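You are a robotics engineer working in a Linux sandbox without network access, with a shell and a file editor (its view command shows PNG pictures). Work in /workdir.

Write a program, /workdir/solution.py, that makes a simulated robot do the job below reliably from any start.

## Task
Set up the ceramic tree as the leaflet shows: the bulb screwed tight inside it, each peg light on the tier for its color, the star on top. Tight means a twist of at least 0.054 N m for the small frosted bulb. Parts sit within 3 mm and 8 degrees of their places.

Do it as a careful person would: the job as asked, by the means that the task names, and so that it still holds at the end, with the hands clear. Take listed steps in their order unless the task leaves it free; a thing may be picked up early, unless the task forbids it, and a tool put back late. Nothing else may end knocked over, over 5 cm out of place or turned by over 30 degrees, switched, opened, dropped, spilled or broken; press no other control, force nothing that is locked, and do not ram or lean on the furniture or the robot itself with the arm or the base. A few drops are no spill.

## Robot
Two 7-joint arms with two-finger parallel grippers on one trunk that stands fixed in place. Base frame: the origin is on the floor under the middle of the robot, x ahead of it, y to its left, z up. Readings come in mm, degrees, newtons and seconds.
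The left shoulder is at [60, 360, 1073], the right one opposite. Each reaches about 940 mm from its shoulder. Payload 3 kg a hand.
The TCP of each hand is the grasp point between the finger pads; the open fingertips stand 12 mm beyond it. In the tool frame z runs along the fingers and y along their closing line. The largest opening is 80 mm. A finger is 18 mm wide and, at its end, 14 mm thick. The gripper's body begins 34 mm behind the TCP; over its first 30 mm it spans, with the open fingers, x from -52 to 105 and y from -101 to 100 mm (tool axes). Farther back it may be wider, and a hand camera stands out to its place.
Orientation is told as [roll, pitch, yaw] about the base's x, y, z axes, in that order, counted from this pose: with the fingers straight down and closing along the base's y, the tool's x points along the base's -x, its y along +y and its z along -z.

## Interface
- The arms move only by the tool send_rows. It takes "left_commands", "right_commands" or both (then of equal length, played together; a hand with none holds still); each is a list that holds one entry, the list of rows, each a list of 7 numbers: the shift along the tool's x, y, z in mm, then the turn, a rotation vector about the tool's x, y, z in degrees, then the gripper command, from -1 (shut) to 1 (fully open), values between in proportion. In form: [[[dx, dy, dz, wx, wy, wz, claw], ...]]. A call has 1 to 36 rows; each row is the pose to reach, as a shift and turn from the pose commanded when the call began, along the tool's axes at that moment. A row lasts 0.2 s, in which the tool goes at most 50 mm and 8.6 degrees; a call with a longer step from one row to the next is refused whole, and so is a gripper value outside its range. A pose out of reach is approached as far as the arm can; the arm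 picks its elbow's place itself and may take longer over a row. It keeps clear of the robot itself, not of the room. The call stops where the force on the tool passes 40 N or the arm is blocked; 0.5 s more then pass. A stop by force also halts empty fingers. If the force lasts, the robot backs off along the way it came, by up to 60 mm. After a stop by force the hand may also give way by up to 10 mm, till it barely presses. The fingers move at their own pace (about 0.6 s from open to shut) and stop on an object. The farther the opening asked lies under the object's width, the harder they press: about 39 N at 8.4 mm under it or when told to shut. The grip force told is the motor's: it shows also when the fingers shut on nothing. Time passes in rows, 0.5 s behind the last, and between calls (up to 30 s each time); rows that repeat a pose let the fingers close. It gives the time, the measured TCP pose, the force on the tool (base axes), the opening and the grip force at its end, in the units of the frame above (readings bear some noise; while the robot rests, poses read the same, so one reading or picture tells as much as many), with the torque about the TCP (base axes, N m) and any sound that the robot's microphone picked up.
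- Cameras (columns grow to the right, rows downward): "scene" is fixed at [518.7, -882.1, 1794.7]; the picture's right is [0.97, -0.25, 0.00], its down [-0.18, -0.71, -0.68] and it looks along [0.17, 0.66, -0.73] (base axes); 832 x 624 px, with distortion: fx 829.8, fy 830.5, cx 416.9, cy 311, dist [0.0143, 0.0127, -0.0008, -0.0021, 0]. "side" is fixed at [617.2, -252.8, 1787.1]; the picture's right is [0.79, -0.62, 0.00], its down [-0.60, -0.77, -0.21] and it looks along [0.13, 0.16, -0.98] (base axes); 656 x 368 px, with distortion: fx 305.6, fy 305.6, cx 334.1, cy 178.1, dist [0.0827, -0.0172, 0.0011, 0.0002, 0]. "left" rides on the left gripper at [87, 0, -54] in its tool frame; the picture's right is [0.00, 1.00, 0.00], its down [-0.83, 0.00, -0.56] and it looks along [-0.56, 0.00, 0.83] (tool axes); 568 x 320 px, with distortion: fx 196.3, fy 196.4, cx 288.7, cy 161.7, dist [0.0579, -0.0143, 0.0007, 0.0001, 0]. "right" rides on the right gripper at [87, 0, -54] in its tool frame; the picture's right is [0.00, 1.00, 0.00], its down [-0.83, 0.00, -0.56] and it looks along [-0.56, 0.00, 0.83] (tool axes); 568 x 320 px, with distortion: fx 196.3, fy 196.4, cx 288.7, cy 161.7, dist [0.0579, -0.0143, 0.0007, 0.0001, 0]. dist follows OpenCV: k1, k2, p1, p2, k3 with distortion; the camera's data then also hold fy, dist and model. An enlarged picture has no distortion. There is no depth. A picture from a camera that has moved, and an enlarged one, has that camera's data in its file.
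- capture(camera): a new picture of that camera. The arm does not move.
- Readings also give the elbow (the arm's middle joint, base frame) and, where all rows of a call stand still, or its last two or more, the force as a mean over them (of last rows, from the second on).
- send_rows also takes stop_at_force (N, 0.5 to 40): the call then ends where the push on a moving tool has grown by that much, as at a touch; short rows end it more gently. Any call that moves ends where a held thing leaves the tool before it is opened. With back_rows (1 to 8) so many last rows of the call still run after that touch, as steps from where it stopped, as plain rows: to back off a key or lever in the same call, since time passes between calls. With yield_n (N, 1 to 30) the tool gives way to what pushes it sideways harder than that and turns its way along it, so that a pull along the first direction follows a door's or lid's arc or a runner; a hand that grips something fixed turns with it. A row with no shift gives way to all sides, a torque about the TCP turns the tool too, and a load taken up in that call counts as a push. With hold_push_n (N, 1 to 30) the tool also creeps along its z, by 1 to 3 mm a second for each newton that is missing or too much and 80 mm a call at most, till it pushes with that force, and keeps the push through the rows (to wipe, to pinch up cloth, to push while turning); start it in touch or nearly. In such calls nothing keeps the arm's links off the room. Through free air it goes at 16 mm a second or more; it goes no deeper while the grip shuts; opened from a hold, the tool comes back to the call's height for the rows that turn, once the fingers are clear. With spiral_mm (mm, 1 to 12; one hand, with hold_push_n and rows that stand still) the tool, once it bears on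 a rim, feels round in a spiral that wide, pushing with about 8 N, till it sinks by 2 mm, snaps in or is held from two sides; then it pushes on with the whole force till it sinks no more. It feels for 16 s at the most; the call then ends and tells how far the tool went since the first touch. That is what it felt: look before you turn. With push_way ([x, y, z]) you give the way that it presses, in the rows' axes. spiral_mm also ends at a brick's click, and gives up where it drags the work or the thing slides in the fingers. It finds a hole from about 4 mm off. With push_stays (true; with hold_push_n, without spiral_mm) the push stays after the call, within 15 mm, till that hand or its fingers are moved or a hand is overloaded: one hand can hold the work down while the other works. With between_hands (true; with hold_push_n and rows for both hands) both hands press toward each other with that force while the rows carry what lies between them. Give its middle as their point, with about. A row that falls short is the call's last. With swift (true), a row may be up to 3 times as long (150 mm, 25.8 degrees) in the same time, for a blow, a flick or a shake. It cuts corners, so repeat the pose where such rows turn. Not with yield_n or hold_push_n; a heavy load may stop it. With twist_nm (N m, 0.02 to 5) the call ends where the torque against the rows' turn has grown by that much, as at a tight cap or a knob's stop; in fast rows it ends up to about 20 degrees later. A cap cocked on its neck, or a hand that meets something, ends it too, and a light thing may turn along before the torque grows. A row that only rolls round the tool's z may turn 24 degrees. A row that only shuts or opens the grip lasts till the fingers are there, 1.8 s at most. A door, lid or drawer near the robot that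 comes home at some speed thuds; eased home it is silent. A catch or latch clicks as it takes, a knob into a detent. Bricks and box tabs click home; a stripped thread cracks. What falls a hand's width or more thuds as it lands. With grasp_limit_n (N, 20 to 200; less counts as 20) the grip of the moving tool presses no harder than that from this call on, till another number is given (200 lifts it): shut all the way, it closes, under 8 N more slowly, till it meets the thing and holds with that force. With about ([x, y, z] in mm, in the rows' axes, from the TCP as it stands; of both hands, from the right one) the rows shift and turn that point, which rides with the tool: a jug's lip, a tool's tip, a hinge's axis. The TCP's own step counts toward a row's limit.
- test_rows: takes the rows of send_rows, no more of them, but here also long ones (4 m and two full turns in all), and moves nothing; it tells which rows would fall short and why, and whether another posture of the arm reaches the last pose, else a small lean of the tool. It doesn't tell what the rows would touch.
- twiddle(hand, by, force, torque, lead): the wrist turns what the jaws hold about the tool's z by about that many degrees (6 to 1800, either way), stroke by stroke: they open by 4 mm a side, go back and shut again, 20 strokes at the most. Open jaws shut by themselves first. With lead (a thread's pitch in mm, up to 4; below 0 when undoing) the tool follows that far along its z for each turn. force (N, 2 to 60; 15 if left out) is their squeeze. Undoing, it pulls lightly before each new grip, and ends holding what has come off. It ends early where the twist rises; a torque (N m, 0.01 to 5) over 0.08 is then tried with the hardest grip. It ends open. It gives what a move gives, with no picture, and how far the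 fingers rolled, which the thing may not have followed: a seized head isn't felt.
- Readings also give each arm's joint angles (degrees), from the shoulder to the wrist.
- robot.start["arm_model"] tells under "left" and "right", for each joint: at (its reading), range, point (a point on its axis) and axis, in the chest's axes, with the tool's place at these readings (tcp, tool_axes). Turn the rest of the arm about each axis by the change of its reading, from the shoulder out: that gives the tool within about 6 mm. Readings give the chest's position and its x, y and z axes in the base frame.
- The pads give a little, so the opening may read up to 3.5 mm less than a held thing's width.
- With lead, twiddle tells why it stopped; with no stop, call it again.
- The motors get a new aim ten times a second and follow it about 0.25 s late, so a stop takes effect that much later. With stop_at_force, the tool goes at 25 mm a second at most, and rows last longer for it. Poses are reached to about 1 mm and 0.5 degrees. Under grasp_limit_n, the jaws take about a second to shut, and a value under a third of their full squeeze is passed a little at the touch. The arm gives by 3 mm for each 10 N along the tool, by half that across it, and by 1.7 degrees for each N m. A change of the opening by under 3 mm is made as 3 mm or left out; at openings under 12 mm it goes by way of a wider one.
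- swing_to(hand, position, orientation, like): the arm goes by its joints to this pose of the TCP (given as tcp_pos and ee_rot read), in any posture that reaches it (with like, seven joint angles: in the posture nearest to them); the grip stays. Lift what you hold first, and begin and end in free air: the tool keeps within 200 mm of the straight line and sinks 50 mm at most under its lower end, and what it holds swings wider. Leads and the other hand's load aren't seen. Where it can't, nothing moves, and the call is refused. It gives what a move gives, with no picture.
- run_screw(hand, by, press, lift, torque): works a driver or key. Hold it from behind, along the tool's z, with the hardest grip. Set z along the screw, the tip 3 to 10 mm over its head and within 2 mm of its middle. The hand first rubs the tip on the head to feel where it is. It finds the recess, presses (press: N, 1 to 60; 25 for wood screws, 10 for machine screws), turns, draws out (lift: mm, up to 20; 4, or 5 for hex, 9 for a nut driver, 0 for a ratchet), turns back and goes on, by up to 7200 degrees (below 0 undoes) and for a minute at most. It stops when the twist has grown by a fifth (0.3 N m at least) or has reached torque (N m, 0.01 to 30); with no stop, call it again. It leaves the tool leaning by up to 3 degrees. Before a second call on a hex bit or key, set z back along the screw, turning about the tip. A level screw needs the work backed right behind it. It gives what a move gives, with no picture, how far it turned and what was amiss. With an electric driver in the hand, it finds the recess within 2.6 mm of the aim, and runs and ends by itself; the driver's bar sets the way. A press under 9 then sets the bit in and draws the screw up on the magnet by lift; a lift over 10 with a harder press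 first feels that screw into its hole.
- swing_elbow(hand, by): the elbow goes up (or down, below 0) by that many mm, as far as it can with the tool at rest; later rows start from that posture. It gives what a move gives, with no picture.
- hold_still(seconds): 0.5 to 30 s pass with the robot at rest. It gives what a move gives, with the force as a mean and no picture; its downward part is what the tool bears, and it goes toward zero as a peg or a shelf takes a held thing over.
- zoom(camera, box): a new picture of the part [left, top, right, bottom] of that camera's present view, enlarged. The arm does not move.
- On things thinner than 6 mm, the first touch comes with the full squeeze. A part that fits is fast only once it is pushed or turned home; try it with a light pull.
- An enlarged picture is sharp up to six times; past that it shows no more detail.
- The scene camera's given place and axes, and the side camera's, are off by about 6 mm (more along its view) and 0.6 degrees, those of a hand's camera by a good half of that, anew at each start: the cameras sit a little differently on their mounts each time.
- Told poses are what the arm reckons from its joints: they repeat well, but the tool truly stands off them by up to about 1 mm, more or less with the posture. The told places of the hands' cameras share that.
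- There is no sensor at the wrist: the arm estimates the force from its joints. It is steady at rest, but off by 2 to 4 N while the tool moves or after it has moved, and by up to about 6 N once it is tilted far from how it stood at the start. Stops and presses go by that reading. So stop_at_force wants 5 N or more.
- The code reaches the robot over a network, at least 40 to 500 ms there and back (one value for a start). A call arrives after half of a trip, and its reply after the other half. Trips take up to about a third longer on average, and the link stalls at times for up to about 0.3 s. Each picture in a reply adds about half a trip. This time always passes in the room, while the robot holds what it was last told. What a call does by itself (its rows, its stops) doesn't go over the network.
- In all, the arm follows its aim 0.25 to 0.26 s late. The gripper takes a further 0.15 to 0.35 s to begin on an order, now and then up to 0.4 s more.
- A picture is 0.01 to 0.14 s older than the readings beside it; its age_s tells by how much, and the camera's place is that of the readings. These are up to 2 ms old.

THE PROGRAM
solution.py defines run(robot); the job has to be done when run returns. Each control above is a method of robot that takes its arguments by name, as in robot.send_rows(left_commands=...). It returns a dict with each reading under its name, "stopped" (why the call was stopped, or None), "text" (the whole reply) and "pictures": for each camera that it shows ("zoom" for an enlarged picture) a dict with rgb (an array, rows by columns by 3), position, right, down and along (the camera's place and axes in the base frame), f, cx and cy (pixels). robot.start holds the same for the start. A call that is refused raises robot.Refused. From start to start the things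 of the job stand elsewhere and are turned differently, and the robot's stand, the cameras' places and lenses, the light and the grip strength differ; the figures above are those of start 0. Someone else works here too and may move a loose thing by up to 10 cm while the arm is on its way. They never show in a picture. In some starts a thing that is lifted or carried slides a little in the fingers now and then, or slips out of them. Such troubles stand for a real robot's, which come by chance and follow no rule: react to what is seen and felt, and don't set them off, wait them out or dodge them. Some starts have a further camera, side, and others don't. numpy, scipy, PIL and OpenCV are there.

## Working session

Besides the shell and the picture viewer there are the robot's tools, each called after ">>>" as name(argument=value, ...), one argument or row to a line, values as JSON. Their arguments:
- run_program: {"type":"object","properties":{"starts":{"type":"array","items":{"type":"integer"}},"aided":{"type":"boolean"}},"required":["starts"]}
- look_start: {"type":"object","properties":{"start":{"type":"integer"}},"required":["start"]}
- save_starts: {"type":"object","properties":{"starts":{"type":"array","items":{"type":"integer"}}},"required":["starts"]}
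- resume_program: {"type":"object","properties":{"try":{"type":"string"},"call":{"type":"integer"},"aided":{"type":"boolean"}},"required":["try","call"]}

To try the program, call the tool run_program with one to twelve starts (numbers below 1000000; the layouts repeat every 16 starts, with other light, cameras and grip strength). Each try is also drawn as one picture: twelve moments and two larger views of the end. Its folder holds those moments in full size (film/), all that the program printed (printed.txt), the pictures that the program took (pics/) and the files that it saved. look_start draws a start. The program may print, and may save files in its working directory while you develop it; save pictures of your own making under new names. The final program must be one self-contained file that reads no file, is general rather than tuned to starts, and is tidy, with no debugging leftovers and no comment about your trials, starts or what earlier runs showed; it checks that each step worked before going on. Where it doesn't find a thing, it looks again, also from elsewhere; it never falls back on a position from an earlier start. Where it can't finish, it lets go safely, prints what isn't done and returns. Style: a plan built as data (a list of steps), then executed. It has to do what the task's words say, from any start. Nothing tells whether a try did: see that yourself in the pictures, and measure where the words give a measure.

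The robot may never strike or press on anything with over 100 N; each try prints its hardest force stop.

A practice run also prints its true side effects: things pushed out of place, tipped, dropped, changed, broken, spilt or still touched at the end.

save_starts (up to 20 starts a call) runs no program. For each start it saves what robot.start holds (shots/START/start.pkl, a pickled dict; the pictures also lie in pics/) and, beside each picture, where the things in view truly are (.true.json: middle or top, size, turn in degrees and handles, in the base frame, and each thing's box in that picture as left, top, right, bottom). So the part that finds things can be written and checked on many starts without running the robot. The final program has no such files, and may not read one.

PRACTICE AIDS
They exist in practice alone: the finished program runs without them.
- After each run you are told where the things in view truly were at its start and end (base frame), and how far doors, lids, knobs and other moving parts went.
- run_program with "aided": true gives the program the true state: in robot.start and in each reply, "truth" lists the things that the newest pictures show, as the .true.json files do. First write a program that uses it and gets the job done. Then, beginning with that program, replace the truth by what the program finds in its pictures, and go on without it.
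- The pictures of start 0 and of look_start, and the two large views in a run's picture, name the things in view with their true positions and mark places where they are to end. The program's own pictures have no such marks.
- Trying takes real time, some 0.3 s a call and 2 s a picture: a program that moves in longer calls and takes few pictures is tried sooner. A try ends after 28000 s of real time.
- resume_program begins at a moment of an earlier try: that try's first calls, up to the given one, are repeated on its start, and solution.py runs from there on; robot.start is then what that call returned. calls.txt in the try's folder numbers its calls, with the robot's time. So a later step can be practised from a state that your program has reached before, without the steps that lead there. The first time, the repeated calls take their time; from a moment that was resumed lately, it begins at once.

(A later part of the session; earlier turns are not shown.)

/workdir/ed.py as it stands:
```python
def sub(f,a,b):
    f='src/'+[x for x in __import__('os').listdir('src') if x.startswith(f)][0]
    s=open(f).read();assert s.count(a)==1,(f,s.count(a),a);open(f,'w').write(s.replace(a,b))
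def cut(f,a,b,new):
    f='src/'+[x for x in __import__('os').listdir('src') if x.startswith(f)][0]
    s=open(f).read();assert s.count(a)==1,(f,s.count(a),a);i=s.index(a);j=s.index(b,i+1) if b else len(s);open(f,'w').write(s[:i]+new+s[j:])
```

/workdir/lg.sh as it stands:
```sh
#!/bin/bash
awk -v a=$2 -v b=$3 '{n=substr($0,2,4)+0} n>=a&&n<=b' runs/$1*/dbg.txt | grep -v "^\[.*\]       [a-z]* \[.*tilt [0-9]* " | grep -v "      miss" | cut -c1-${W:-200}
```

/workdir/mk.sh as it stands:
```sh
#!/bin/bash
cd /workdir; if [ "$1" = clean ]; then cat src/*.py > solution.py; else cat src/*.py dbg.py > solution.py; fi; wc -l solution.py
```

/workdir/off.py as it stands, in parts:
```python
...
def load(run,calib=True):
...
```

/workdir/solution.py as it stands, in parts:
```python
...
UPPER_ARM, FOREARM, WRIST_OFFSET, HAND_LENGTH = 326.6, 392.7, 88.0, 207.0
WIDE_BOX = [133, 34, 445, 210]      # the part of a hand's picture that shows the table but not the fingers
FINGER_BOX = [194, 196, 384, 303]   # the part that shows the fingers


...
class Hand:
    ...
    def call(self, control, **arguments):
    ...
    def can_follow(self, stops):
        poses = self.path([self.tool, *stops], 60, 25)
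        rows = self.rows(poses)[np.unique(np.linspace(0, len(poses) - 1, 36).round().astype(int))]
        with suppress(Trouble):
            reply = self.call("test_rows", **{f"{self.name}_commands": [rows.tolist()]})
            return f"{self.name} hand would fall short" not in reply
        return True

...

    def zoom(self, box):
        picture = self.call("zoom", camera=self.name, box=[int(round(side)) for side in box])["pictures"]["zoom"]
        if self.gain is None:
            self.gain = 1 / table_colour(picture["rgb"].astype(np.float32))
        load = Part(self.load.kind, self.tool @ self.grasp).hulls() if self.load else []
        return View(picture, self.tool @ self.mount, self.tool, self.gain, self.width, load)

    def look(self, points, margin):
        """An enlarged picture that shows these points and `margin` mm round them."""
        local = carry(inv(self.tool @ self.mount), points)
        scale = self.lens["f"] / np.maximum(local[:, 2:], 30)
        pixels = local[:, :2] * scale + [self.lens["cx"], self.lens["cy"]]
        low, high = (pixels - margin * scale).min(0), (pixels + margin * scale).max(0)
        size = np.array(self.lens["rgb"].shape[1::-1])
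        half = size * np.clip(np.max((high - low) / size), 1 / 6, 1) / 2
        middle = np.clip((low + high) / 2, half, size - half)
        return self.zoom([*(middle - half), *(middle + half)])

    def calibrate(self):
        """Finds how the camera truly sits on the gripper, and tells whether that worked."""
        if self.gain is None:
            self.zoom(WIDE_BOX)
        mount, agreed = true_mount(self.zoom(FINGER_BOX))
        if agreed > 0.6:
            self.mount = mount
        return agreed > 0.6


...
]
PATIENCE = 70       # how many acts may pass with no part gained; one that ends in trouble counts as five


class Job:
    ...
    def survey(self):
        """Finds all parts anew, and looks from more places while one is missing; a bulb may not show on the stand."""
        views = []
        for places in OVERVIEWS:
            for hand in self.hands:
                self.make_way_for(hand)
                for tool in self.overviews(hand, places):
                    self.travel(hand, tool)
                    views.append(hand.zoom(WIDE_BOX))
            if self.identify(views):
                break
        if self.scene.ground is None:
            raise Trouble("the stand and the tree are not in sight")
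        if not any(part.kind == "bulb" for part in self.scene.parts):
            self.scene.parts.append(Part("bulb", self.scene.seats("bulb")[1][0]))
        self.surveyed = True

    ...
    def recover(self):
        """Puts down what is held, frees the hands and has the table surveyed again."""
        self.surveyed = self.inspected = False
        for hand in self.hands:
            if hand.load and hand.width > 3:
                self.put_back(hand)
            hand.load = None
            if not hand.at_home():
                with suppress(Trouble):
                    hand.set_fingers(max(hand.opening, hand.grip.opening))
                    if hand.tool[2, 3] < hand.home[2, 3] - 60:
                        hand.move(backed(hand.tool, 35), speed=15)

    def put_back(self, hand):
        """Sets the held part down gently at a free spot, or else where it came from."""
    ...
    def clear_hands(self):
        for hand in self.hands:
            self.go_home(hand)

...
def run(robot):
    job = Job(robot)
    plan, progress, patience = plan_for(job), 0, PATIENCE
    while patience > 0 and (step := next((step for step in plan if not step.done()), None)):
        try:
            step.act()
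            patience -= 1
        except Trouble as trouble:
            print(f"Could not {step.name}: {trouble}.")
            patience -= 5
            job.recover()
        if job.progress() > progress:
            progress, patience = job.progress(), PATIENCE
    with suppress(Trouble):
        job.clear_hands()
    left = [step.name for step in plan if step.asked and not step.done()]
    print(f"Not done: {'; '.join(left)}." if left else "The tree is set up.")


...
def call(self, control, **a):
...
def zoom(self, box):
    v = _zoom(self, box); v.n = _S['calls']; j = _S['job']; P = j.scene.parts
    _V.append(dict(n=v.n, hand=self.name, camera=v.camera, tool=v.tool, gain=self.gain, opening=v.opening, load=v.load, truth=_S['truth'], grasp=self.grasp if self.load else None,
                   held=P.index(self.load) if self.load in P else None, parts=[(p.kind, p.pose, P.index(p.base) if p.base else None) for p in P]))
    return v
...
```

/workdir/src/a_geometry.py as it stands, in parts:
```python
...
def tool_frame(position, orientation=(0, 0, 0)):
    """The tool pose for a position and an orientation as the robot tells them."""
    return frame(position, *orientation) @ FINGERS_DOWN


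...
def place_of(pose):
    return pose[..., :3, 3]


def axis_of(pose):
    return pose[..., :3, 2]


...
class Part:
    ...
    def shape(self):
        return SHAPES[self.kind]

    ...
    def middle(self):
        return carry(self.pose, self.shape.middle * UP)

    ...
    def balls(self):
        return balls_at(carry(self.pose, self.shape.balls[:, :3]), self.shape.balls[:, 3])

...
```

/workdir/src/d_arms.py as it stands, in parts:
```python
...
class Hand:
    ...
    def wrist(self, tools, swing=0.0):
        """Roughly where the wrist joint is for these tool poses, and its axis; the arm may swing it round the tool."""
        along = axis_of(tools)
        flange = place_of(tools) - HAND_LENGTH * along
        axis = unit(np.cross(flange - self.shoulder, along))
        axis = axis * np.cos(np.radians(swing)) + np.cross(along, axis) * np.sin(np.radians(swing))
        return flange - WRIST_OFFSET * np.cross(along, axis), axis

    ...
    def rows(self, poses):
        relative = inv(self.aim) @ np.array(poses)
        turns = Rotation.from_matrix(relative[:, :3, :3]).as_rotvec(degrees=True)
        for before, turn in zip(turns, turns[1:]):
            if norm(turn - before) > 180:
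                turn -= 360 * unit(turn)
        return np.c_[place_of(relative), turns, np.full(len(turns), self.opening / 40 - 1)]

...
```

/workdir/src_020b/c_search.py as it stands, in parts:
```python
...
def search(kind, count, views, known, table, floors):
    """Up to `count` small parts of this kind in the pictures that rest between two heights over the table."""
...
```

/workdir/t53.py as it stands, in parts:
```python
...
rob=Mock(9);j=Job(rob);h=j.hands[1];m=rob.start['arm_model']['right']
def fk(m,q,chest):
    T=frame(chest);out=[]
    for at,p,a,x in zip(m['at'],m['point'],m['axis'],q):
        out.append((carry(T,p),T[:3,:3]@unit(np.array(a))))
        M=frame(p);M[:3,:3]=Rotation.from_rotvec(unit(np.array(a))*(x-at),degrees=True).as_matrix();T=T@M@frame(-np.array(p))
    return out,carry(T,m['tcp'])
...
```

```bash
cd /workdir && grep -E "TROUBLE|SLIDE|REPLAN|WORLD" runs/023_start20{12,13,14,15,17,18,19,21,22,23}/dbg.txt | grep -v "WORLD small frosted" | cut -c9-200; echo; grep -h "HEIGHT_OVER" runs/023_*/dbg.txt | awk '{print int($NF+0.5)}' | sort -n | uniq -c; grep -h TIGHTEN runs/023_*/dbg.txt | awk '{printf "%s ",$NF}'; echo; grep -h BULB_EXC runs/023_*/dbg.txt | awk '{printf "%s ",$NF}'; echo; grep -h END runs/023_*/dbg.txt
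```

```text
_start2012/dbg.txt:[  74  214.8]   WORLD white tree stand [770.  81. 775.] -> [775.  87. 774.] tcp dist 41
_start2012/dbg.txt:[ 194  448.7]   SLIDE tree tool axes [-2.1  1.1  1.1] base [ 2.2  0.8 -1.1] tilt 1
_start2012/dbg.txt:[ 285  606.7]   SLIDE yellow tool axes [ 1.7 -0.   3.6] base [ 0. -0. -4.] tilt 2
_start2012/dbg.txt:[ 286  609.1]   SLIDE yellow tool axes [-1.6  0.4 -3.7] base [0.3 0.2 4. ] tilt 2
_start2012/dbg.txt:[ 380  767.6]   WORLD red peg light [736. 154. 834.] -> [736. 155. 830.] tcp dist 173
_start2013/dbg.txt:[ 111  299.7]   WORLD white tree stand [768.  80. 775.] -> [773.  86. 774.] tcp dist 42
_start2015/dbg.txt:[  95  198.5]   WORLD red peg light [ 601. -359.  756.] -> [ 597. -358.  756.] tcp dist 9
_start2018/dbg.txt:[  61  138.8] TROUBLE run:2203 | bring_stand:2052 | free:2062 | <genexpr>:2062 | park:1988 | transfer:1968 | place:1978 | set_down:1880 | bring_over:1866 | travel:1685 | mov
_start2018/dbg.txt:[ 165  440.1]   WORLD white tree stand [710.  80. 774.] -> [715.  84. 774.] tcp dist 41
_start2018/dbg.txt:[ 246  598.0] TROUBLE run:2203 | <lambda>:2181 | mount:2080 | <genexpr>:2080 | transfer:1968 | place:1976 | insert:1892 | bring_over:1866 | travel:1685 | move:2294 | move:10
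_start2018/dbg.txt:[ 247  600.1]   WORLD red peg light [ 773. -200.  813.] -> [ 783. -188.  778.] tcp dist 252
_start2018/dbg.txt:[ 444  973.5]   WORLD yellow peg light [658.  92. 880.] -> [658.  91. 876.] tcp dist 122
_start2018/dbg.txt:[ 444  973.5]   WORLD red peg light [641. 106. 834.] -> [641. 105. 830.] tcp dist 172
_start2018/dbg.txt:[ 444  973.5]   WORLD red peg light [673.  20. 834.] -> [672.  19. 830.] tcp dist 172
_start2019/dbg.txt:[ 114  286.8]   WORLD white tree stand [700. 111. 775.] -> [705. 119. 774.] tcp dist 42
_start2022/dbg.txt:[ 309  594.6]   SLIDE tree tool axes [2.7 0.4 0.7] base [ 2.4  1.4 -0.7] tilt 1
_start2022/dbg.txt:[ 328  627.8] TROUBLE run:2203 | <lambda>:2181 | mount:2080 | <genexpr>:2080 | transfer:1968 | place:1976 | insert:1892 | bring_over:1866 | travel:1685 | move:2294 | move:10
_start2022/dbg.txt:[ 445  818.3]   WORLD red peg light [767. -43. 834.] -> [767. -42. 830.] tcp dist 172
_start2023/dbg.txt:[  91  262.8]   WORLD white tree stand [729.  92. 776.] -> [733.  94. 774.] tcp dist 42

      4 0
      2 1
      5 2
      1 3
      1 4
     21 5
    107 6
     22 7
      3 8
      4 9
0.210 0.200 0.180 0.210 0.130 0.190 0.260 0.240 0.120 0.140 0.230 0.210 
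0.101 0.794 0.447 0.846 2.159 0.114 -0.183 0.676 1.740 1.067 0.947 0.358 
[ 431  861.7] END real 1432s cpu 27s
[ 477  967.9] END real 1648s cpu 32s
[ 528 1089.5] END real 1973s cpu 34s
[ 538  998.6] END real 1738s cpu 46s
[ 566 1191.5] END real 2009s cpu 51s
[ 454  858.8] END real 1506s cpu 27s
[ 565 1203.9] END real 1947s cpu 62s
[ 471  853.0] END real 1401s cpu 31s
[ 607 1289.5] END real 2317s cpu 73s
[ 482  908.9] END real 1501s cpu 30s
[ 503  918.8] END real 1560s cpu 36s
[ 452  949.3] END real 1646s cpu 28s
```

View /workdir/start0/pics/000_scene.png

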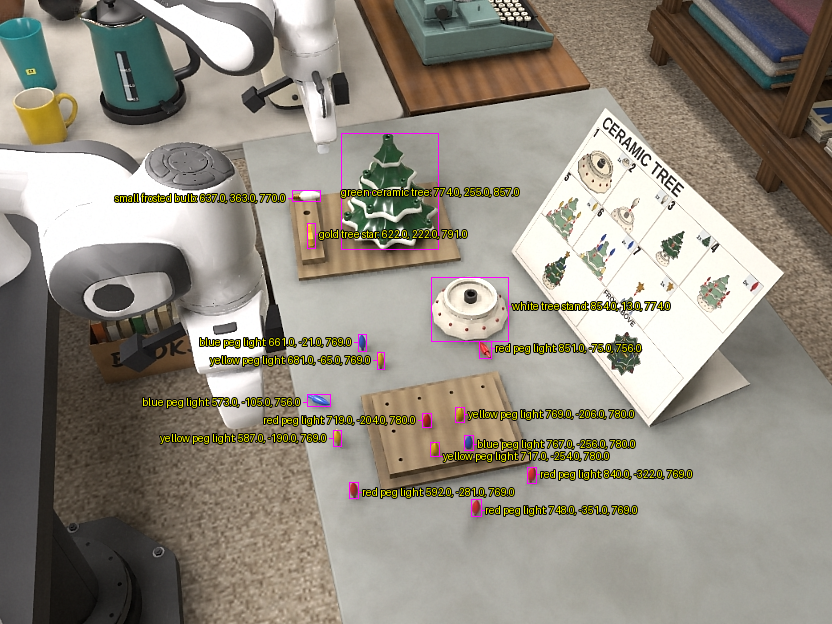

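View /workdir/runs/023_start2016/film.png

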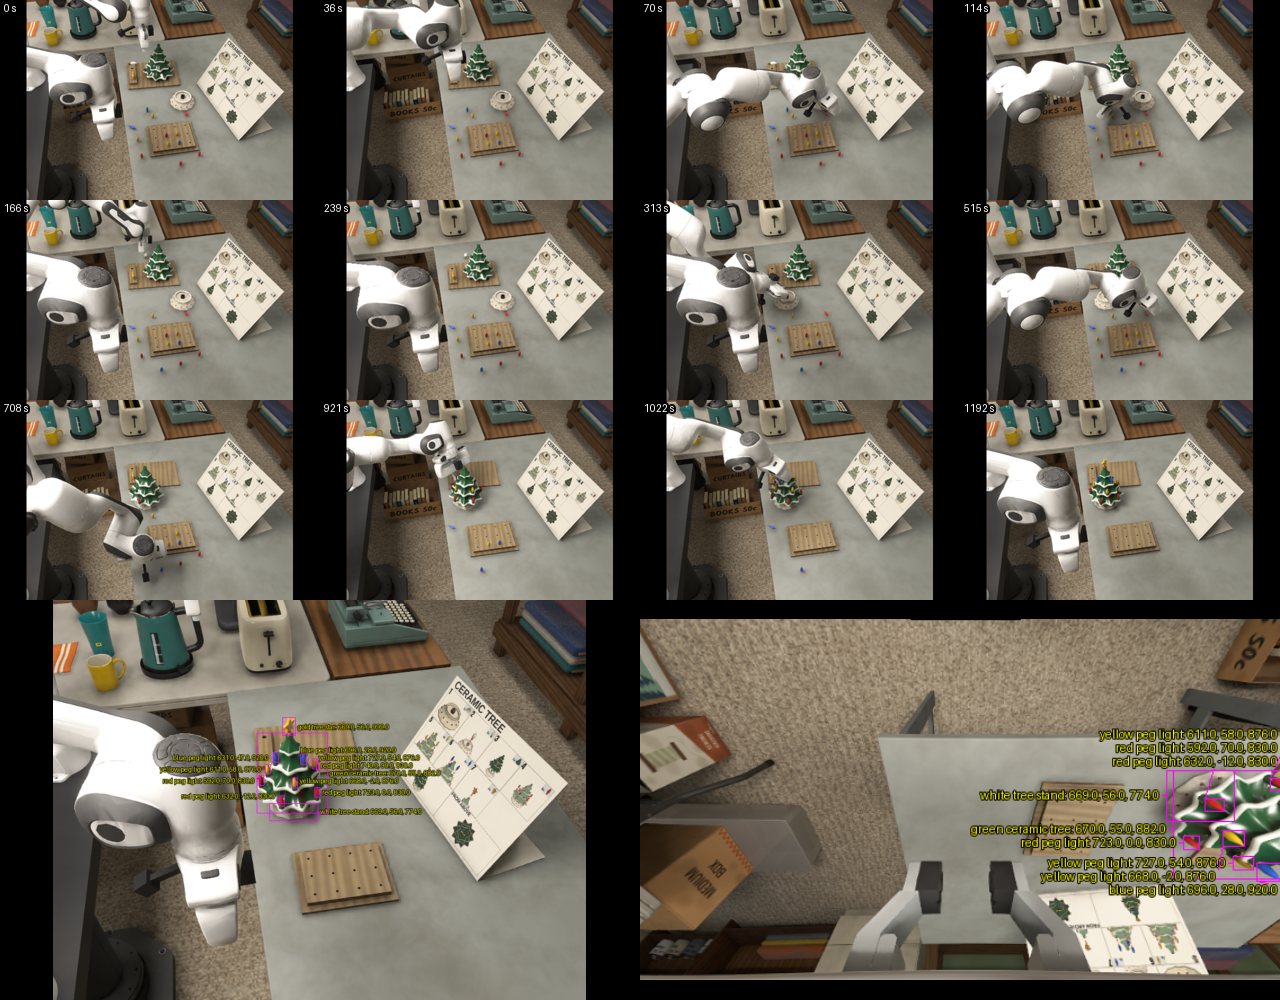

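```bash
cd /workdir && cat t53.py; cat t54.py | head -40; python3 - <<'E'
import pickle,numpy as np
np.set_printoptions(precision=2,suppress=True,linewidth=200)
s=pickle.load(open('shots/0/start.pkl','rb'))
for k,v in s['arm_model']['left'].items(): print(k,np.array(v).tolist())
E
```

```text
import sys;sys.argv=['x']
exec(open('mock.py').read().split("if __name__")[0])
rob=Mock(9);j=Job(rob);h=j.hands[1];m=rob.start['arm_model']['right']
def fk(m,q,chest):
    T=frame(chest);out=[]
    for at,p,a,x in zip(m['at'],m['point'],m['axis'],q):
        out.append((carry(T,p),T[:3,:3]@unit(np.array(a))))
        M=frame(p);M[:3,:3]=Rotation.from_rotvec(unit(np.array(a))*(x-at),degrees=True).as_matrix();T=T@M@frame(-np.array(p))
    return out,carry(T,m['tcp'])
if __name__=='__main__':
  o,t=fk(m,[50.7, 55.4, -35.1, 102.6, 46.7, 12.7, 4.2],rob.start['chest position'])
  print(t);[print(p,a*100) for p,a in o]
  T=tool_frame([739.6, -200.6, 782.5],[0.2, -25.9, -15.1]);w,e=h.joints(T);print(w,e)
  tree=Part('tree',frame([637,-7,784],yaw=62));B=tree.balls()
  def gap(c,r): return (norm(B[:,:3]-c,axis=1)-B[:,3]-r).min()
  W,A=o[5];F=-o[4][1]
  print('actual',[round(gap(W+A*s,r),1) for s,r in((0,75),(60,55),(80,52),(100,40))],[round(gap(W+A*85+F*s,45),1) for s in (0,50,100,150)])
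  A=unit(np.cross(w-e,axis_of(T)));print(A*100, 'nominal',[round(gap(w+A*s,r),1) for s,r in((0,75),(60,55),(80,52),(100,40))])
  for sw in(-35,0,35): w,a=h.wrist(T,sw);print(sw,w,a*100,gap(w+82*a,55))
import sys;sys.argv=['x']
exec(open('mc.py').read().split("if __name__=='__main__' and")[0])
j=make(6);s=j.scene;site=np.array([700,30,s.ground.height]);s.parts=[s.one('stand'),s.one('tree')];s.parts[0].pose=frame(site);tree=s.parts[1];tree.base=s.parts[0]
h=j.hands[1]
for tier in TIERS[:3]:
  for hole in range(2):
    tree.pose=frame(site+TREE_SEAT*UP,yaw=225-tier.phase-hole*360/tier.holes);foot=tier.mouths()[hole]-STEM*UP;sp=s.space()
    G=tree.pose@np.array([frame(foot,yaw=bearing(-foot)+a) for a in range(-45,46,15)])
    for g in [g for g in HANDLING['red'].grips(False,True) if g.air==12]:
        T=G@g.tool;gp=np.min([sp.arm_gaps(h,g,backed(T,*st)) for st in[(0,0),(0,7),(0,14.5)]],axis=0);ld=np.min([sp.arm_gaps(h,g,backed(T,*np.add(st,(0,14.5,0)))) for st in LEAD_IN],axis=0)
        print(tier.colour,hole,'lean %.0f'%-orientation_of(T[0])[1],gp,ld)
at [7.02, 13.93, 4.79, 110.01, -1.4, 56.1, 12.46]
range [[-164.0, 164.0], [-99.0, 99.0], [-164.0, 164.0], [6.0, 174.0], [-164.0, 164.0], [-33.0, 179.0], [-209.0, 119.0]]
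point [[60.0, 360.0, 0.0], [60.0, 360.0, 0.0], [135.5, 350.7, 306.7], [213.9, 334.1, 286.9], [570.5, 257.4, 141.3], [570.5, 257.4, 141.3], [656.4, 238.5, 34.3]]
axis [[0.0, 0.0, -1.0], [0.1222, 0.9925, 0.0], [-0.239, 0.0294, -0.9706], [0.2023, 0.9791, -0.0201], [-0.8106, 0.1789, 0.5576], [0.2156, 0.9765, 0.0001], [-0.0002, -0.0001, 1.0]]
slides [False, False, False, False, False, False, False]
tcp [656.5, 238.5, -65.7]
tool_axes [[-1.0, -0.0001, -0.0002], [-0.0001, 1.0, 0.0001], [0.0002, 0.0001, -1.0]]
```

```bash
cd /workdir && cat > t63.py <<'E'
import sys;RUN=sys.argv[1];sys.argv=['x']
exec(open('t53.py').read().split("if __name__=='__main__':\n  o,t")[0])
import re
M=rob.start['arm_model'];rows=[];SW=[]
for d in sorted(glob.glob(f'runs/{RUN}_start*')):
    D=pickle.load(open(d+'/dbg.pkl','rb'));V=D['views']
    for l in open(d+'/dbg.txt'):
        m=re.match(r'\[ *(\d+) .*send_rows (\w) \[(.*?)\] \[(.*?)\].* J \[(.*?)\] E',l)
        if not m: continue
        n=int(m[1]);h=j.hands[m[2]=='r'];T=tool_frame(*[np.array(m[k].split(),float) for k in(3,4)]);q=np.array(m[5].split(),float)
        if T[2,3]>1050: continue
        v=[x for x in V if x['n']<=n][-1]
        tr=[Part(k,p) for k,p,b in v['parts'] if k=='tree']
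        if not tr or norm(place_of(T)[:2]-tr[0].middle[:2])<12 : continue
        o,t=fk(M[h.name],q,rob.start['chest position']);W,A=o[5];F=-o[4][1]
        if A@h.wrist(T)[1]<0 and 0: A=-A
        a0=h.wrist(T)[1];sw=np.degrees(np.arctan2(A@np.cross(axis_of(T),a0),A@a0));SW.append((sw,h.side,q[5]))
        B=np.vstack([Part(k,p).balls() for k,p,b in v['parts'] if k=='tree' or (b is not None and k!='bulb')])
        gap=lambda c,r:(norm(B[:,:3]-c,axis=1)-B[:,3]-r).min()
        rows.append((min(gap(W+A*82,50),gap(W,62),*[gap(W+A*75+F*s,45) for s in(50,100,150)]),d[-4:],n,h.name,round(sw),q[5],gap(W+A*82,50).round(),gap(W,62).round()))
rows.sort();[print(r) for r in rows[:14]]
SW=np.array(SW)
for side in(1,-1):
  for lo,hi in((-40,0),(0,15),(15,30),(30,60),(60,180)):
    x=SW[(SW[:,1]==side)&(SW[:,2]>=lo)&(SW[:,2]<hi),0]
    if len(x): print(side,lo,hi,len(x),np.percentile(x,[0,2,16,50,84,98,100]).round())
E
OMP_NUM_THREADS=1 python3 t63.py 023
```

```text
(np.float64(-31.633969822603472), '2021', 34, 'left', -1, np.float64(44.0), np.float64(32.0), np.float64(74.0))
(np.float64(-31.633969822603472), '2021', 35, 'left', -1, np.float64(44.0), np.float64(32.0), np.float64(74.0))
(np.float64(-31.42734002135384), '2021', 32, 'left', -1, np.float64(46.0), np.float64(45.0), np.float64(83.0))
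(np.float64(-22.9966235446562), '2021', 36, 'left', -2, np.float64(47.0), np.float64(54.0), np.float64(86.0))
(np.float64(-14.256850090910213), '2013', 400, 'left', 28, np.float64(18.0), np.float64(83.0), np.float64(118.0))
(np.float64(-7.347775578035197), '2013', 399, 'left', 29, np.float64(17.0), np.float64(86.0), np.float64(123.0))
(np.float64(-6.817479654129279), '2019', 309, 'left', 5, np.float64(29.0), np.float64(-7.0), np.float64(46.0))
(np.float64(-4.896093763899302), '2022', 79, 'left', 23, np.float64(64.0), np.float64(112.0), np.float64(108.0))
(np.float64(-0.06326768723681653), '2012', 128, 'left', 47, np.float64(24.0), np.float64(107.0), np.float64(147.0))
(np.float64(-0.06326768723681653), '2012', 129, 'left', 47, np.float64(23.0), np.float64(107.0), np.float64(147.0))
(np.float64(0.007792053343116834), '2021', 280, 'left', 35, np.float64(7.0), np.float64(103.0), np.float64(126.0))
(np.float64(0.007792053343116834), '2021', 281, 'left', 35, np.float64(7.0), np.float64(103.0), np.float64(126.0))
(np.float64(0.7453441827669067), '2015', 114, 'left', 18, np.float64(0.0), np.float64(101.0), np.float64(138.0))
(np.float64(0.7453441827669067), '2015', 115, 'left', 18, np.float64(0.0), np.float64(101.0), np.float64(138.0))
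1 -40 0 3 [6. 6. 6. 6. 7. 7. 7.]
1 0 15 201 [-91. -84. -31.  -2.   8.  35.  36.]
1 15 30 385 [-46. -28. -13.   4.  17.  44.  57.]
1 30 60 357 [-42. -23. -11.  -0.  11.  34.  41.]
1 60 180 176 [-34. -34.  -9.   1.   6.  16.  23.]
-1 -40 0 7 [11. 11. 12. 14. 14. 16. 16.]
-1 0 15 288 [-58. -36. -13.  15.  28.  49.  57.]
-1 15 30 438 [-50. -37. -16.  16.  32.  45.  51.]
-1 30 60 681 [-58. -38. -11.  11.  19.  39.  48.]
-1 60 180 194 [-28. -25.   0.   9.  22.  35.  37.]
```

```bash
cd /workdir && sed -i 's/F=-o\[4\]\[1\]/F=o[4][1]/; s/rows.sort();\[print(r) for r in rows\[:14\]\]/rows.sort();[print(*[round(float(x)) if not isinstance(x,str) else x for x in r]) for r in rows[:12]+sorted(rows,key=lambda r:-abs(r[4]))[:14]]/' t63.py; OMP_NUM_THREADS=1 python3 t63.py 023 | head -26; W=210 ./lg.sh 023_start2019 305 313 | grep -v "fit "
```

```text
-28 2022 264 right 37 12 97 120
-28 2022 265 right 37 11 97 120
-27 2017 364 right 26 17 72 103
-27 2017 365 right 26 17 72 103
-24 2019 258 right 13 33 110 126
-24 2019 259 right 13 33 110 126
-23 2017 153 right 35 27 98 123
-23 2017 155 right 35 27 98 123
-23 2017 156 right 35 27 98 123
-22 2022 255 right 21 38 93 115
-22 2022 256 right 21 38 93 115
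-21 2018 210 right 7 40 118 128
194 2012 62 left -91 2 220 194
179 2012 55 left -87 2 194 179
210 2012 52 left -85 1 227 210
178 2012 60 left -84 2 193 178
178 2012 61 left -84 2 193 178
178 2012 58 left -83 2 192 178
184 2012 57 left -82 2 194 184
110 2020 363 right -58 8 145 179
311 2013 83 right -58 36 404 340
311 2013 84 right -58 36 404 340
317 2013 85 right -58 36 423 363
324 2013 81 right -58 37 419 355
43 2020 503 right 57 0 154 183
43 2020 504 right 57 0 154 183
[ 306  590.3]      send_rows l [ 760.5 -111.4  810. ] [  0.1 -25.8 -29.8] w 23.8 F [ 0.4 -1.2  1.5] Tz 0.23 J [ 30  66   6  62 -13  27  12] E [ 334  191 1128]   
[ 308  592.2]      send_rows l [ 769.7 -117.2  787.6] [  0.1 -25.8 -29.8] w 23.8 F [ 1.9 -0.6  1.7] Tz 0.26 J [ 31  72   6  54 -13  29  11] E [ 336  187 1092]   
[ 309  593.8]      send_rows l [ 769.8 -117.   787.6] [ -0.4 -26.  -29.6] w 11.2 F [ 1.4 -1.4  2.2] Tz 0.26 J [ 30  72   6  54 -12  29  11] E [ 337  187 1093] {'grasp_limit_n': 20}  
[ 310  596.2]      send_rows l [ 769.5 -116.3  833.2] [ -0.4 -26.  -29.6] w 11.2 F [ 0.9 -1.4  1.1] Tz 0.1 J [ 30  66   6  59 -12  30  11] E [ 334  191 1129]   
[ 311  603.5]      send_rows l [683.2 201.1 958. ] [ -0.7 -26.3 -73.1] w 11.2 F [-0.2 -3.   0.6] Tz 0.32 J [-21  23  34 114  19  37 -78] E [ 251  385 1337]   
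```

```bash
cd /workdir && python3 - <<'E'
s=open('t63.py').read()
s=s.replace("min(gap(W+A*82,50),gap(W,62),*[gap(W+A*75+F*s,45) for s in(50,100,150)])","min(gap(W+A*82,50),gap(W+A*30,60),gap(W+F*220,60),gap(W+F*180+A*52,40),*[gap(W+A*a+F*s+np.cross(A,F)*x,22) for a,s in((80,140),(85,110),(90,80),(95,50)) for x in(-10,10)])")
s=s.replace("+sorted(rows,key=lambda r:-abs(r[4]))[:14]","").replace("rows[:12]","rows[:24]")
open('t63.py','w').write(s)
E
OMP_NUM_THREADS=1 python3 t63.py 023 | head -24; W=210 ./lg.sh 023_start2022 252 268 | grep -v "fit "
```

```text
-51 2018 487 right 15 28 190 163
-51 2018 488 right 15 28 190 163
-48 2016 474 right 37 27 171 158
-48 2016 475 right 37 27 171 158
-48 2020 512 right 18 27 166 155
-48 2016 472 right 36 28 174 160
-47 2023 351 right 20 35 194 167
-47 2023 352 right 20 34 194 167
-47 2016 469 right 36 28 182 166
-46 2013 366 right 11 26 191 159
-45 2018 484 right 15 30 198 171
-45 2023 357 right 19 34 198 167
-45 2023 359 right 20 33 198 167
-45 2023 360 right 20 33 198 167
-45 2021 188 right -15 34 166 153
-45 2021 189 right -15 34 166 153
-44 2013 388 right 10 29 180 163
-44 2013 389 right 9 29 181 163
-44 2012 242 right -19 26 198 157
-44 2018 401 right -38 30 199 154
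-43 2022 403 right 8 25 180 165
-43 2022 404 right 8 25 180 165
-43 2013 148 right 1 26 155 153
-43 2023 354 right 19 34 199 172
[ 252  510.1]      send_rows r [741.5 -54.9 852.8] [  0.1 -25.4  78.3] w 11.2 F [-1.5  0.1  1.1] Tz -0.13 J [ 22  45   0  88  36  38 -84] E [ 322 -256 1237]   
[ 253  512.1]      send_rows r [741.6 -55.  844.3] [  0.1 -25.4  78.2] w 11.2 F [-1.2  1.5  2.1] Tz -0.03 J [ 23  46  -2  87  38  38 -85] E [ 324 -252 1232]   
[ 254  512.1]    HEIGHT_OVER 5.817
[ 255  513.9]      send_rows r [741.6 -54.9 840.1] [  0.1 -25.4  78.2] w 11.2 F [-1.5  1.3  2.6] Tz -0.06 J [ 23  47  -1  87  38  38 -85] E [ 325 -251 1230]   
[ 256  515.6]      send_rows r [741.6 -54.9 840.1] [  0.1 -25.4  78.2] w 23.4 F [-1.7  1.1  2.7] Tz -0.05 J [ 23  47  -1  87  38  38 -85] E [ 325 -251 1230]   
[ 257  517.6]      send_rows r [736.8 -78.1 890.5] [  0.1 -25.4  78.3] w 23.4 F [-1.8  0.7  0.3] Tz -0.21 J [ 21  39  -2  92  36  41 -85] E [ 307 -266 1265]   
[ 259  517.6] MOVE right yellow seat up [705.2 -82.8 777. ] [ -0. -26.  45.] -> [677.2  16.2 883.6] [ -0.  -25.9  25.1] cost 0.38 skew 0.0 w 11.6
[ 260  520.5]      send_rows r [ 680.5 -107.1  848.8] [  0.2 -25.8  45. ] w 23.4 F [-2.3  1.7  1.3] Tz -0.27 J [ 28  33  -4 113  48  14 -65] E [ 277 -250 1291]   
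[ 262  522.4]      send_rows r [697.4 -88.9 799.4] [  0.2 -25.8  44.9] w 23.4 F [-2.8  0.2  2.6] Tz -0.27 J [ 28  43  -2 105  51  12 -66] E [ 304 -234 1250]   
[ 264  524.3]      send_rows r [705.5 -80.5 777.2] [  0.2 -25.8  44.9] w 23.4 F [-2.1  0.2  4.4] Tz -0.21 J [ 28  47  -2 101  51  12 -66] E [ 315 -228 1229]   
[ 265  526.3]      send_rows r [705.4 -80.5 777.2] [ -0.3 -25.9  45.1] w 11.6 F [-1.5  0.4  3.8] Tz -0.22 J [ 28  47  -2 101  51  11 -66] E [ 314 -228 1229] {'grasp_limit_n': 20}  
[ 266  528.7]      send_rows r [705.6 -80.6 823.8] [ -0.4 -25.9  45.2] w 11.6 F [-1.3  2.   0.3] Tz -0.42 J [ 30  41  -5 104  48  14 -62] E [ 296 -230 1258]   
[ 267  531.4]      send_rows r [660.7   9.4 959.3] [ -0.4 -25.6  25.4] w 11.6 F [-2.2  1.2 -0.1] Tz -0.29 J [ 65  30 -34 109  29  22 -12] E [ 194 -182 1311]   
```

```bash
cd /workdir && sed -i 's/F=o\[4\]\[1\]/F=o[4][1]*np.sign(o[4][1]@(o[3][0]-W))/' t63.py; OMP_NUM_THREADS=1 python3 t63.py 023 | head -12
```

```text
-7 2019 309 left 5 29 -7 46
1 2019 306 left 6 27 1 58
5 2019 308 left 6 29 5 57
8 2019 310 left 5 30 8 66
16 2018 126 left 6 13 16 70
16 2018 127 left 6 13 16 70
17 2018 124 left 6 10 17 74
17 2017 263 left 17 20 17 61
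17 2017 264 left 17 20 17 61
19 2018 128 left 6 13 19 74
20 2019 343 left 7 26 20 78
20 2019 344 left 7 26 20 78
```

```bash
cd /workdir && ls runs | cut -c1-3 | uniq -c | tr '\n' ' '; echo; python3 - <<'E'
import re,glob,numpy as np
for f in sorted(glob.glob('runs/*/dbg.txt')):
    L=open(f).read().split('\n')
    for i,l in enumerate(L):
        m=re.search(r'WORLD (.*?) \[(.*?)\] -> \[(.*?)\] tcp dist (\d+)',l)
        if m:
            a,b=[np.array(m[k].split(),float) for k in (2,3)]
            if np.linalg.norm((a-b)[:2])>20 and abs(a[2]-b[2])<3: print(f[5:20],l[:140])
E
grep -h "not where it was" runs/0{1[89],2}*/printed.txt | sort | uniq -c
```

```text
      1 002       1 003       1 004       1 005       1 006       1 007       1 008       1 009       1 010       1 011       1 012      12 013       1 014       2 015       1 016       4 017       6 018       1 019      12 020      12 021       1 022      12 023 
018_start1600/d [ 313  611.0]   WORLD small frosted bulb [649.  67. 804.] -> [683.  78. 803.] tcp dist 33
018_start1600/d [ 385  778.9]   WORLD small frosted bulb [684.  78. 795.] -> [647.  77. 795.] tcp dist 33
018_start1600/d [ 474  974.6]   WORLD small frosted bulb [655.  87. 796.] -> [635.  80. 797.] tcp dist 49
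018_start1600/d [ 482 1001.1]   WORLD small frosted bulb [626.  71. 797.] -> [692.  95. 797.] tcp dist 49
018_start1600/d [ 482 1001.1]   WORLD white tree stand [655.  66. 774.] -> [689.  66. 774.] tcp dist 37
018_start1600/d [ 562 1178.2]   WORLD small frosted bulb [673.  93. 797.] -> [653.  91. 797.] tcp dist 49
018_start1600/d [ 684 1450.0]   WORLD small frosted bulb [657.  77. 797.] -> [654.  30. 796.] tcp dist 34
018_start1600/d [ 752 1606.5]   WORLD small frosted bulb [650.  16. 796.] -> [685.  23. 796.] tcp dist 34
018_start1607/d [  33   66.4]   WORLD small frosted bulb [707.  73. 761.] -> [644.  76. 761.] tcp dist 71
018_start1612/d [ 307  607.8]   WORLD green ceramic tree [767.  71. 886.] -> [781. 104. 888.] tcp dist 68
020_start1707/d [  62  132.7]   WORLD small frosted bulb [643. -16. 761.] -> [666.  52. 761.] tcp dist 124
021_start2001/d [ 265  551.7]   WORLD yellow peg light [ 573. -274.  758.] -> [ 550. -298.  756.] tcp dist 125
      2 Could not look closely at the parts that lie: the bulb part is not where it was.
      1 Could not set the blue pegs into their tier: the blue part is not where it was.
      3 Could not set the bulb into the socket: the bulb part is not where it was.
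      9 Could not set the red pegs into their tier: the red part is not where it was.
      1 Could not set the red pegs into their tier: the tree part is not where it was.
      1 Could not set the stand within reach: the bulb part is not where it was.
      5 Could not set the yellow pegs into their tier: the tree part is not where it was.
      2 Could not set the yellow pegs into their tier: the yellow part is not where it was.
```

```bash
cd /workdir && ls shots | tr '\n' ' '; python3 - <<'E'
import pickle,glob,numpy as np
np.set_printoptions(precision=1,suppress=True,linewidth=200)
R=[]
for f in glob.glob('shots/*/start.pkl'):
    s=pickle.load(open(f,'rb'));p=s['pictures']
    R.append([*p['left']['rgb'].shape[:2],p['left']['f'],p['left']['cx'],p['left']['cy'],p['right']['f'],p['right']['cx'],p['right']['cy'],*s['left_tcp_pos'],*s['right_tcp_pos'],*s['chest position'],np.abs(s['left_ee_rot']).max(),np.abs(s['right_ee_rot']).max()])
R=np.array(R);print(len(R));print(R.min(0));print(R.max(0))
E
```

```text
0 1 10 11 12 13 14 15 2 3 4 5 6 7 8 9 16
[ 320.   568.   196.3  288.7  161.7  196.3  288.7  161.7  483.7   95.2  998.   477.  -324.8 1003.    -0.2   -0.3 1072.9    0.     0. ]
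[ 320.   568.   196.3  288.7  161.7  196.3  288.7  161.7  656.4  334.2 1101.6  641.8 -136.3 1094.2    0.1    0.2 1073.2    0.2    0.1]
```

```bash
cd /workdir && cp -r src src_023 && cat > /tmp/x.py <<'E'
from ed import *
sub('d','''WIDE_BOX = [133, 34, 445, 210]      # the part of a hand's picture that shows the table but not the fingers
FINGER_BOX = [194, 196, 384, 303]   # the part that shows the fingers
''','''# Parts of a hand's picture as (left, top, right, bottom), in focal lengths from its centre.
WIDE_WINDOW = (-0.793, -0.651, 0.796, 0.246)    # shows the table but not the fingers
FINGER_WINDOW = (-0.482, 0.175, 0.485, 0.72)
''')
cut('d','    def zoom(self, box):','        if self.gain is None:\n            self.gain','''    def zoom(self, window):
        box = np.multiply(window, self.lens["f"]) + [self.lens["cx"], self.lens["cy"]] * 2
        picture = self.call("zoom", camera=self.name, box=box.round().astype(int).tolist())["pictures"]["zoom"]
''')
cut('d','        scale = self.lens["f"] / np.maximum','        return self.zoom([*(middle - half)','''        depth = np.maximum(local[:, 2:], 30)
        low, high = ((local[:, :2] - margin) / depth).min(0), ((local[:, :2] + margin) / depth).max(0)
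        corner, size = np.divide([(-self.lens["cx"], -self.lens["cy"]), self.lens["rgb"].shape[1::-1]], self.lens["f"])
        half = size * np.clip(np.max((high - low) / size), 1 / 6, 1) / 2
        middle = np.clip((low + high) / 2, corner + half, corner + size - half)
''')
sub('d','self.zoom(WIDE_BOX)','self.zoom(WIDE_WINDOW)')
sub('d','self.zoom(FINGER_BOX)','self.zoom(FINGER_WINDOW)')
sub('g','hand.zoom(WIDE_BOX)','hand.zoom(WIDE_WINDOW)')
sub('g','''PATIENCE = 70       # how many acts may pass with no part gained; one that ends in trouble counts as five
''','''PATIENCE = 70       # how many acts may pass with no part gained; one that ends in trouble counts as five
TROUBLES = (Trouble, ValueError, IndexError, cv2.error)     # the last three come of pictures that show nothing usable
''')
sub('g','''        except Trouble as trouble:
            print(f"Could not {step.name}: {trouble}.")''','''        except TROUBLES as trouble:
            print(f"Could not {step.name}: {trouble}.")''')
sub('g','''            if hand.load and hand.width > 3:
                self.put_back(hand)
''','''            if hand.load and hand.width > 3:
                with suppress(*TROUBLES):
                    self.put_back(hand)
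''')
sub('g','''    with suppress(Trouble):
        job.clear_hands()''','''    with suppress(*TROUBLES):
        job.clear_hands()''')
E
PYTHONPATH=. python3 /tmp/x.py; ./mk.sh clean; python3 -m pyflakes solution.py 2>&1 | head -3; awk 'length>120' solution.py | wc -l; awk 'length>130' solution.py | wc -l; python3 - <<'E'
import ast,re,collections
src=open('/workdir/solution.py').read();t=ast.parse(src)
words=collections.Counter(re.findall(r'[A-Za-z_]\w*',src))
names=set()
for n in ast.walk(t):
    if isinstance(n,(ast.FunctionDef,ast.ClassDef)): names.add(n.name)
    if isinstance(n,ast.Name) and isinstance(n.ctx,ast.Store): names.add(n.id)
    if isinstance(n,ast.Attribute) and isinstance(n.ctx,ast.Store): names.add(n.attr)
    if isinstance(n,ast.alias): names.add(n.asname or n.name)
    if isinstance(n,ast.arg): names.add(n.arg)
print([n for n in names if words[n]<2])
for f in ast.walk(t):
    if isinstance(f,ast.FunctionDef):
        st={n.id for n in ast.walk(f) if isinstance(n,ast.Name) and isinstance(n.ctx,ast.Store)}|{a.arg for a in f.args.args}
        ld={n.id for n in ast.walk(f) if isinstance(n,ast.Name) and isinstance(n.ctx,ast.Load)}
        u=st-ld-{'_','self'}
        if u: print(f.name,u)
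E
```

```text
2218 solution.py
python3.13: No module named pyflakes
25
2
[]
```

```bash
cd /workdir && grep -nE '.{121,}' src/*.py
```

```text
src/a_geometry.py:244:        pieces.append(("green", np.vstack([rim, rim * [1.05, 1.05, 1] - 7 * UP, ring(tier.notch_radius / 2, above, 12)])))
src/b_vision.py:149:        return line_edges(view, colour, *(np.broadcast_to(values, points.shape)[seen] for values in (points, along, inward)))
src/b_vision.py:159:        yield shown("black", carry(facing, points), up, -side * facing[:3, 1], points[:, 2] > RIM_TOP + 1.5 - 36 * slope)
src/b_vision.py:163:        yield shown("red", dot + 2.6 * ways, np.cross(sight, ways), -ways, (ways @ outward > -0.3) & (outward @ sight > 0.1))
src/b_vision.py:265:    """The part is in the fingers as it was, or has slid.  The star is seen edge on, which tells nothing of its distance."""
src/c_search.py:113:        results = [best_shift(views, edges, part.pose @ frame(yaw=turn), offsets, 1.5) for turn in np.arange(-15, 15, 2.5)]
src/c_search.py:125:        mouths = mouths[np.sum(unit(mouths - place_of(tree) - tier.hole_height * UP) * unit(view.eye - mouths), 1) > -0.1]
src/c_search.py:201:    return np.vstack([balls_at(edge[np.any(np.abs(edge[:, :2]) > half - 2.1, axis=1)], 2.6), balls_at(grid(8, 8.0), 8.5)])
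src/d_arms.py:17:    camera[:3, :3] = Rotation.from_matrix(np.transpose([picture[way] for way in ("right", "down", "along")])).as_matrix()
src/e_plan.py:60:        grips += [Grip(hold_lying(lean, height, radius, flipped), width, handicap + 0.7 * rank + abs(skew) / 15, False, skew, 10)
src/e_plan.py:70:    return [Grip(frame(yaw=spin) @ hold_lying(lean, 43.7, 4.3, flipped), 40, 1 + abs(lean - 50) / 100, lean < 61 and not flipped)
src/e_plan.py:90:PEG_HANDLING = Handling(standing_grips(11.6, 26.7, 7), lying_grips(5.9, 39, [(21, 11.6), (13, 11.6), (29, 11.6)], (45, 53, 60)),
src/e_plan.py:135:WRIST_BALLS = np.array([(95, 0, -69, 27), (45, 0, -90, 14), (65, 0, -82, 14), (0, 0, -150, 60), (0, 0, -210, 70)], float)
src/e_plan.py:178:        bulges = np.stack([wrist + 82 * axis for wrist, axis in (hand.wrist(tools, swing) for swing in (-35, 0, 35))], axis=1)
src/f_scene.py:111:        return tree, tree.pose @ np.array([frame(foot, yaw=bearing(-foot) + aside) for foot in feet for aside in asides])
src/f_scene.py:162:                    found.append(Move(hand, part, grip, inv(part.pose) @ poses[pick], aims[place], base, costs[pick, place]))
src/f_scene.py:177:        second = min(options, key=lambda option: option[0] + 3 * abs(option[1] @ way - 0.4) + 0.6 * (option[2] is not hand))
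src/f_scene.py:306:        good = (reach.min(1) < 790) & (self.ground.inside(spots) > (35 if part.upright else 60)) & (norm(spots - site, axis=1) > 125)
src/f_scene.py:309:        cost = norm(spots - part.middle, axis=1) / 200 + np.maximum(60 - room, 0) / 15 + np.maximum(reach.min(1) - 720, 0) / 50
src/g_job.py:86:        stand = search_stand(views, np.arange(600, 900, 3) if scene.ground is None else scene.ground.height + np.arange(-3, 13, 3))
src/g_job.py:105:        """Takes over newly found poses of the stand and the tree, with all that is set into them, and forgets the rest."""
src/g_job.py:113:            scene.set_pose(old_stand, shifted(old_stand.pose, (place_of(tree.pose) - place_of(old_stand.pose)) * [1, 1, 0]))
src/g_job.py:411:        return any(self.park(part) for part in parts) or any(self.unblock(part, [part.middle], can_hold(part)) for part in parts)
src/g_job.py:417:        if not (self.mounted("tree") and self.transfer(self.scene.unmounting_moves(parts, self.site, self.tree_origin))):
src/g_job.py:528:    """The steps in the leaflet's order.  Each act does one piece of its step, and the first step not done comes next."""
```

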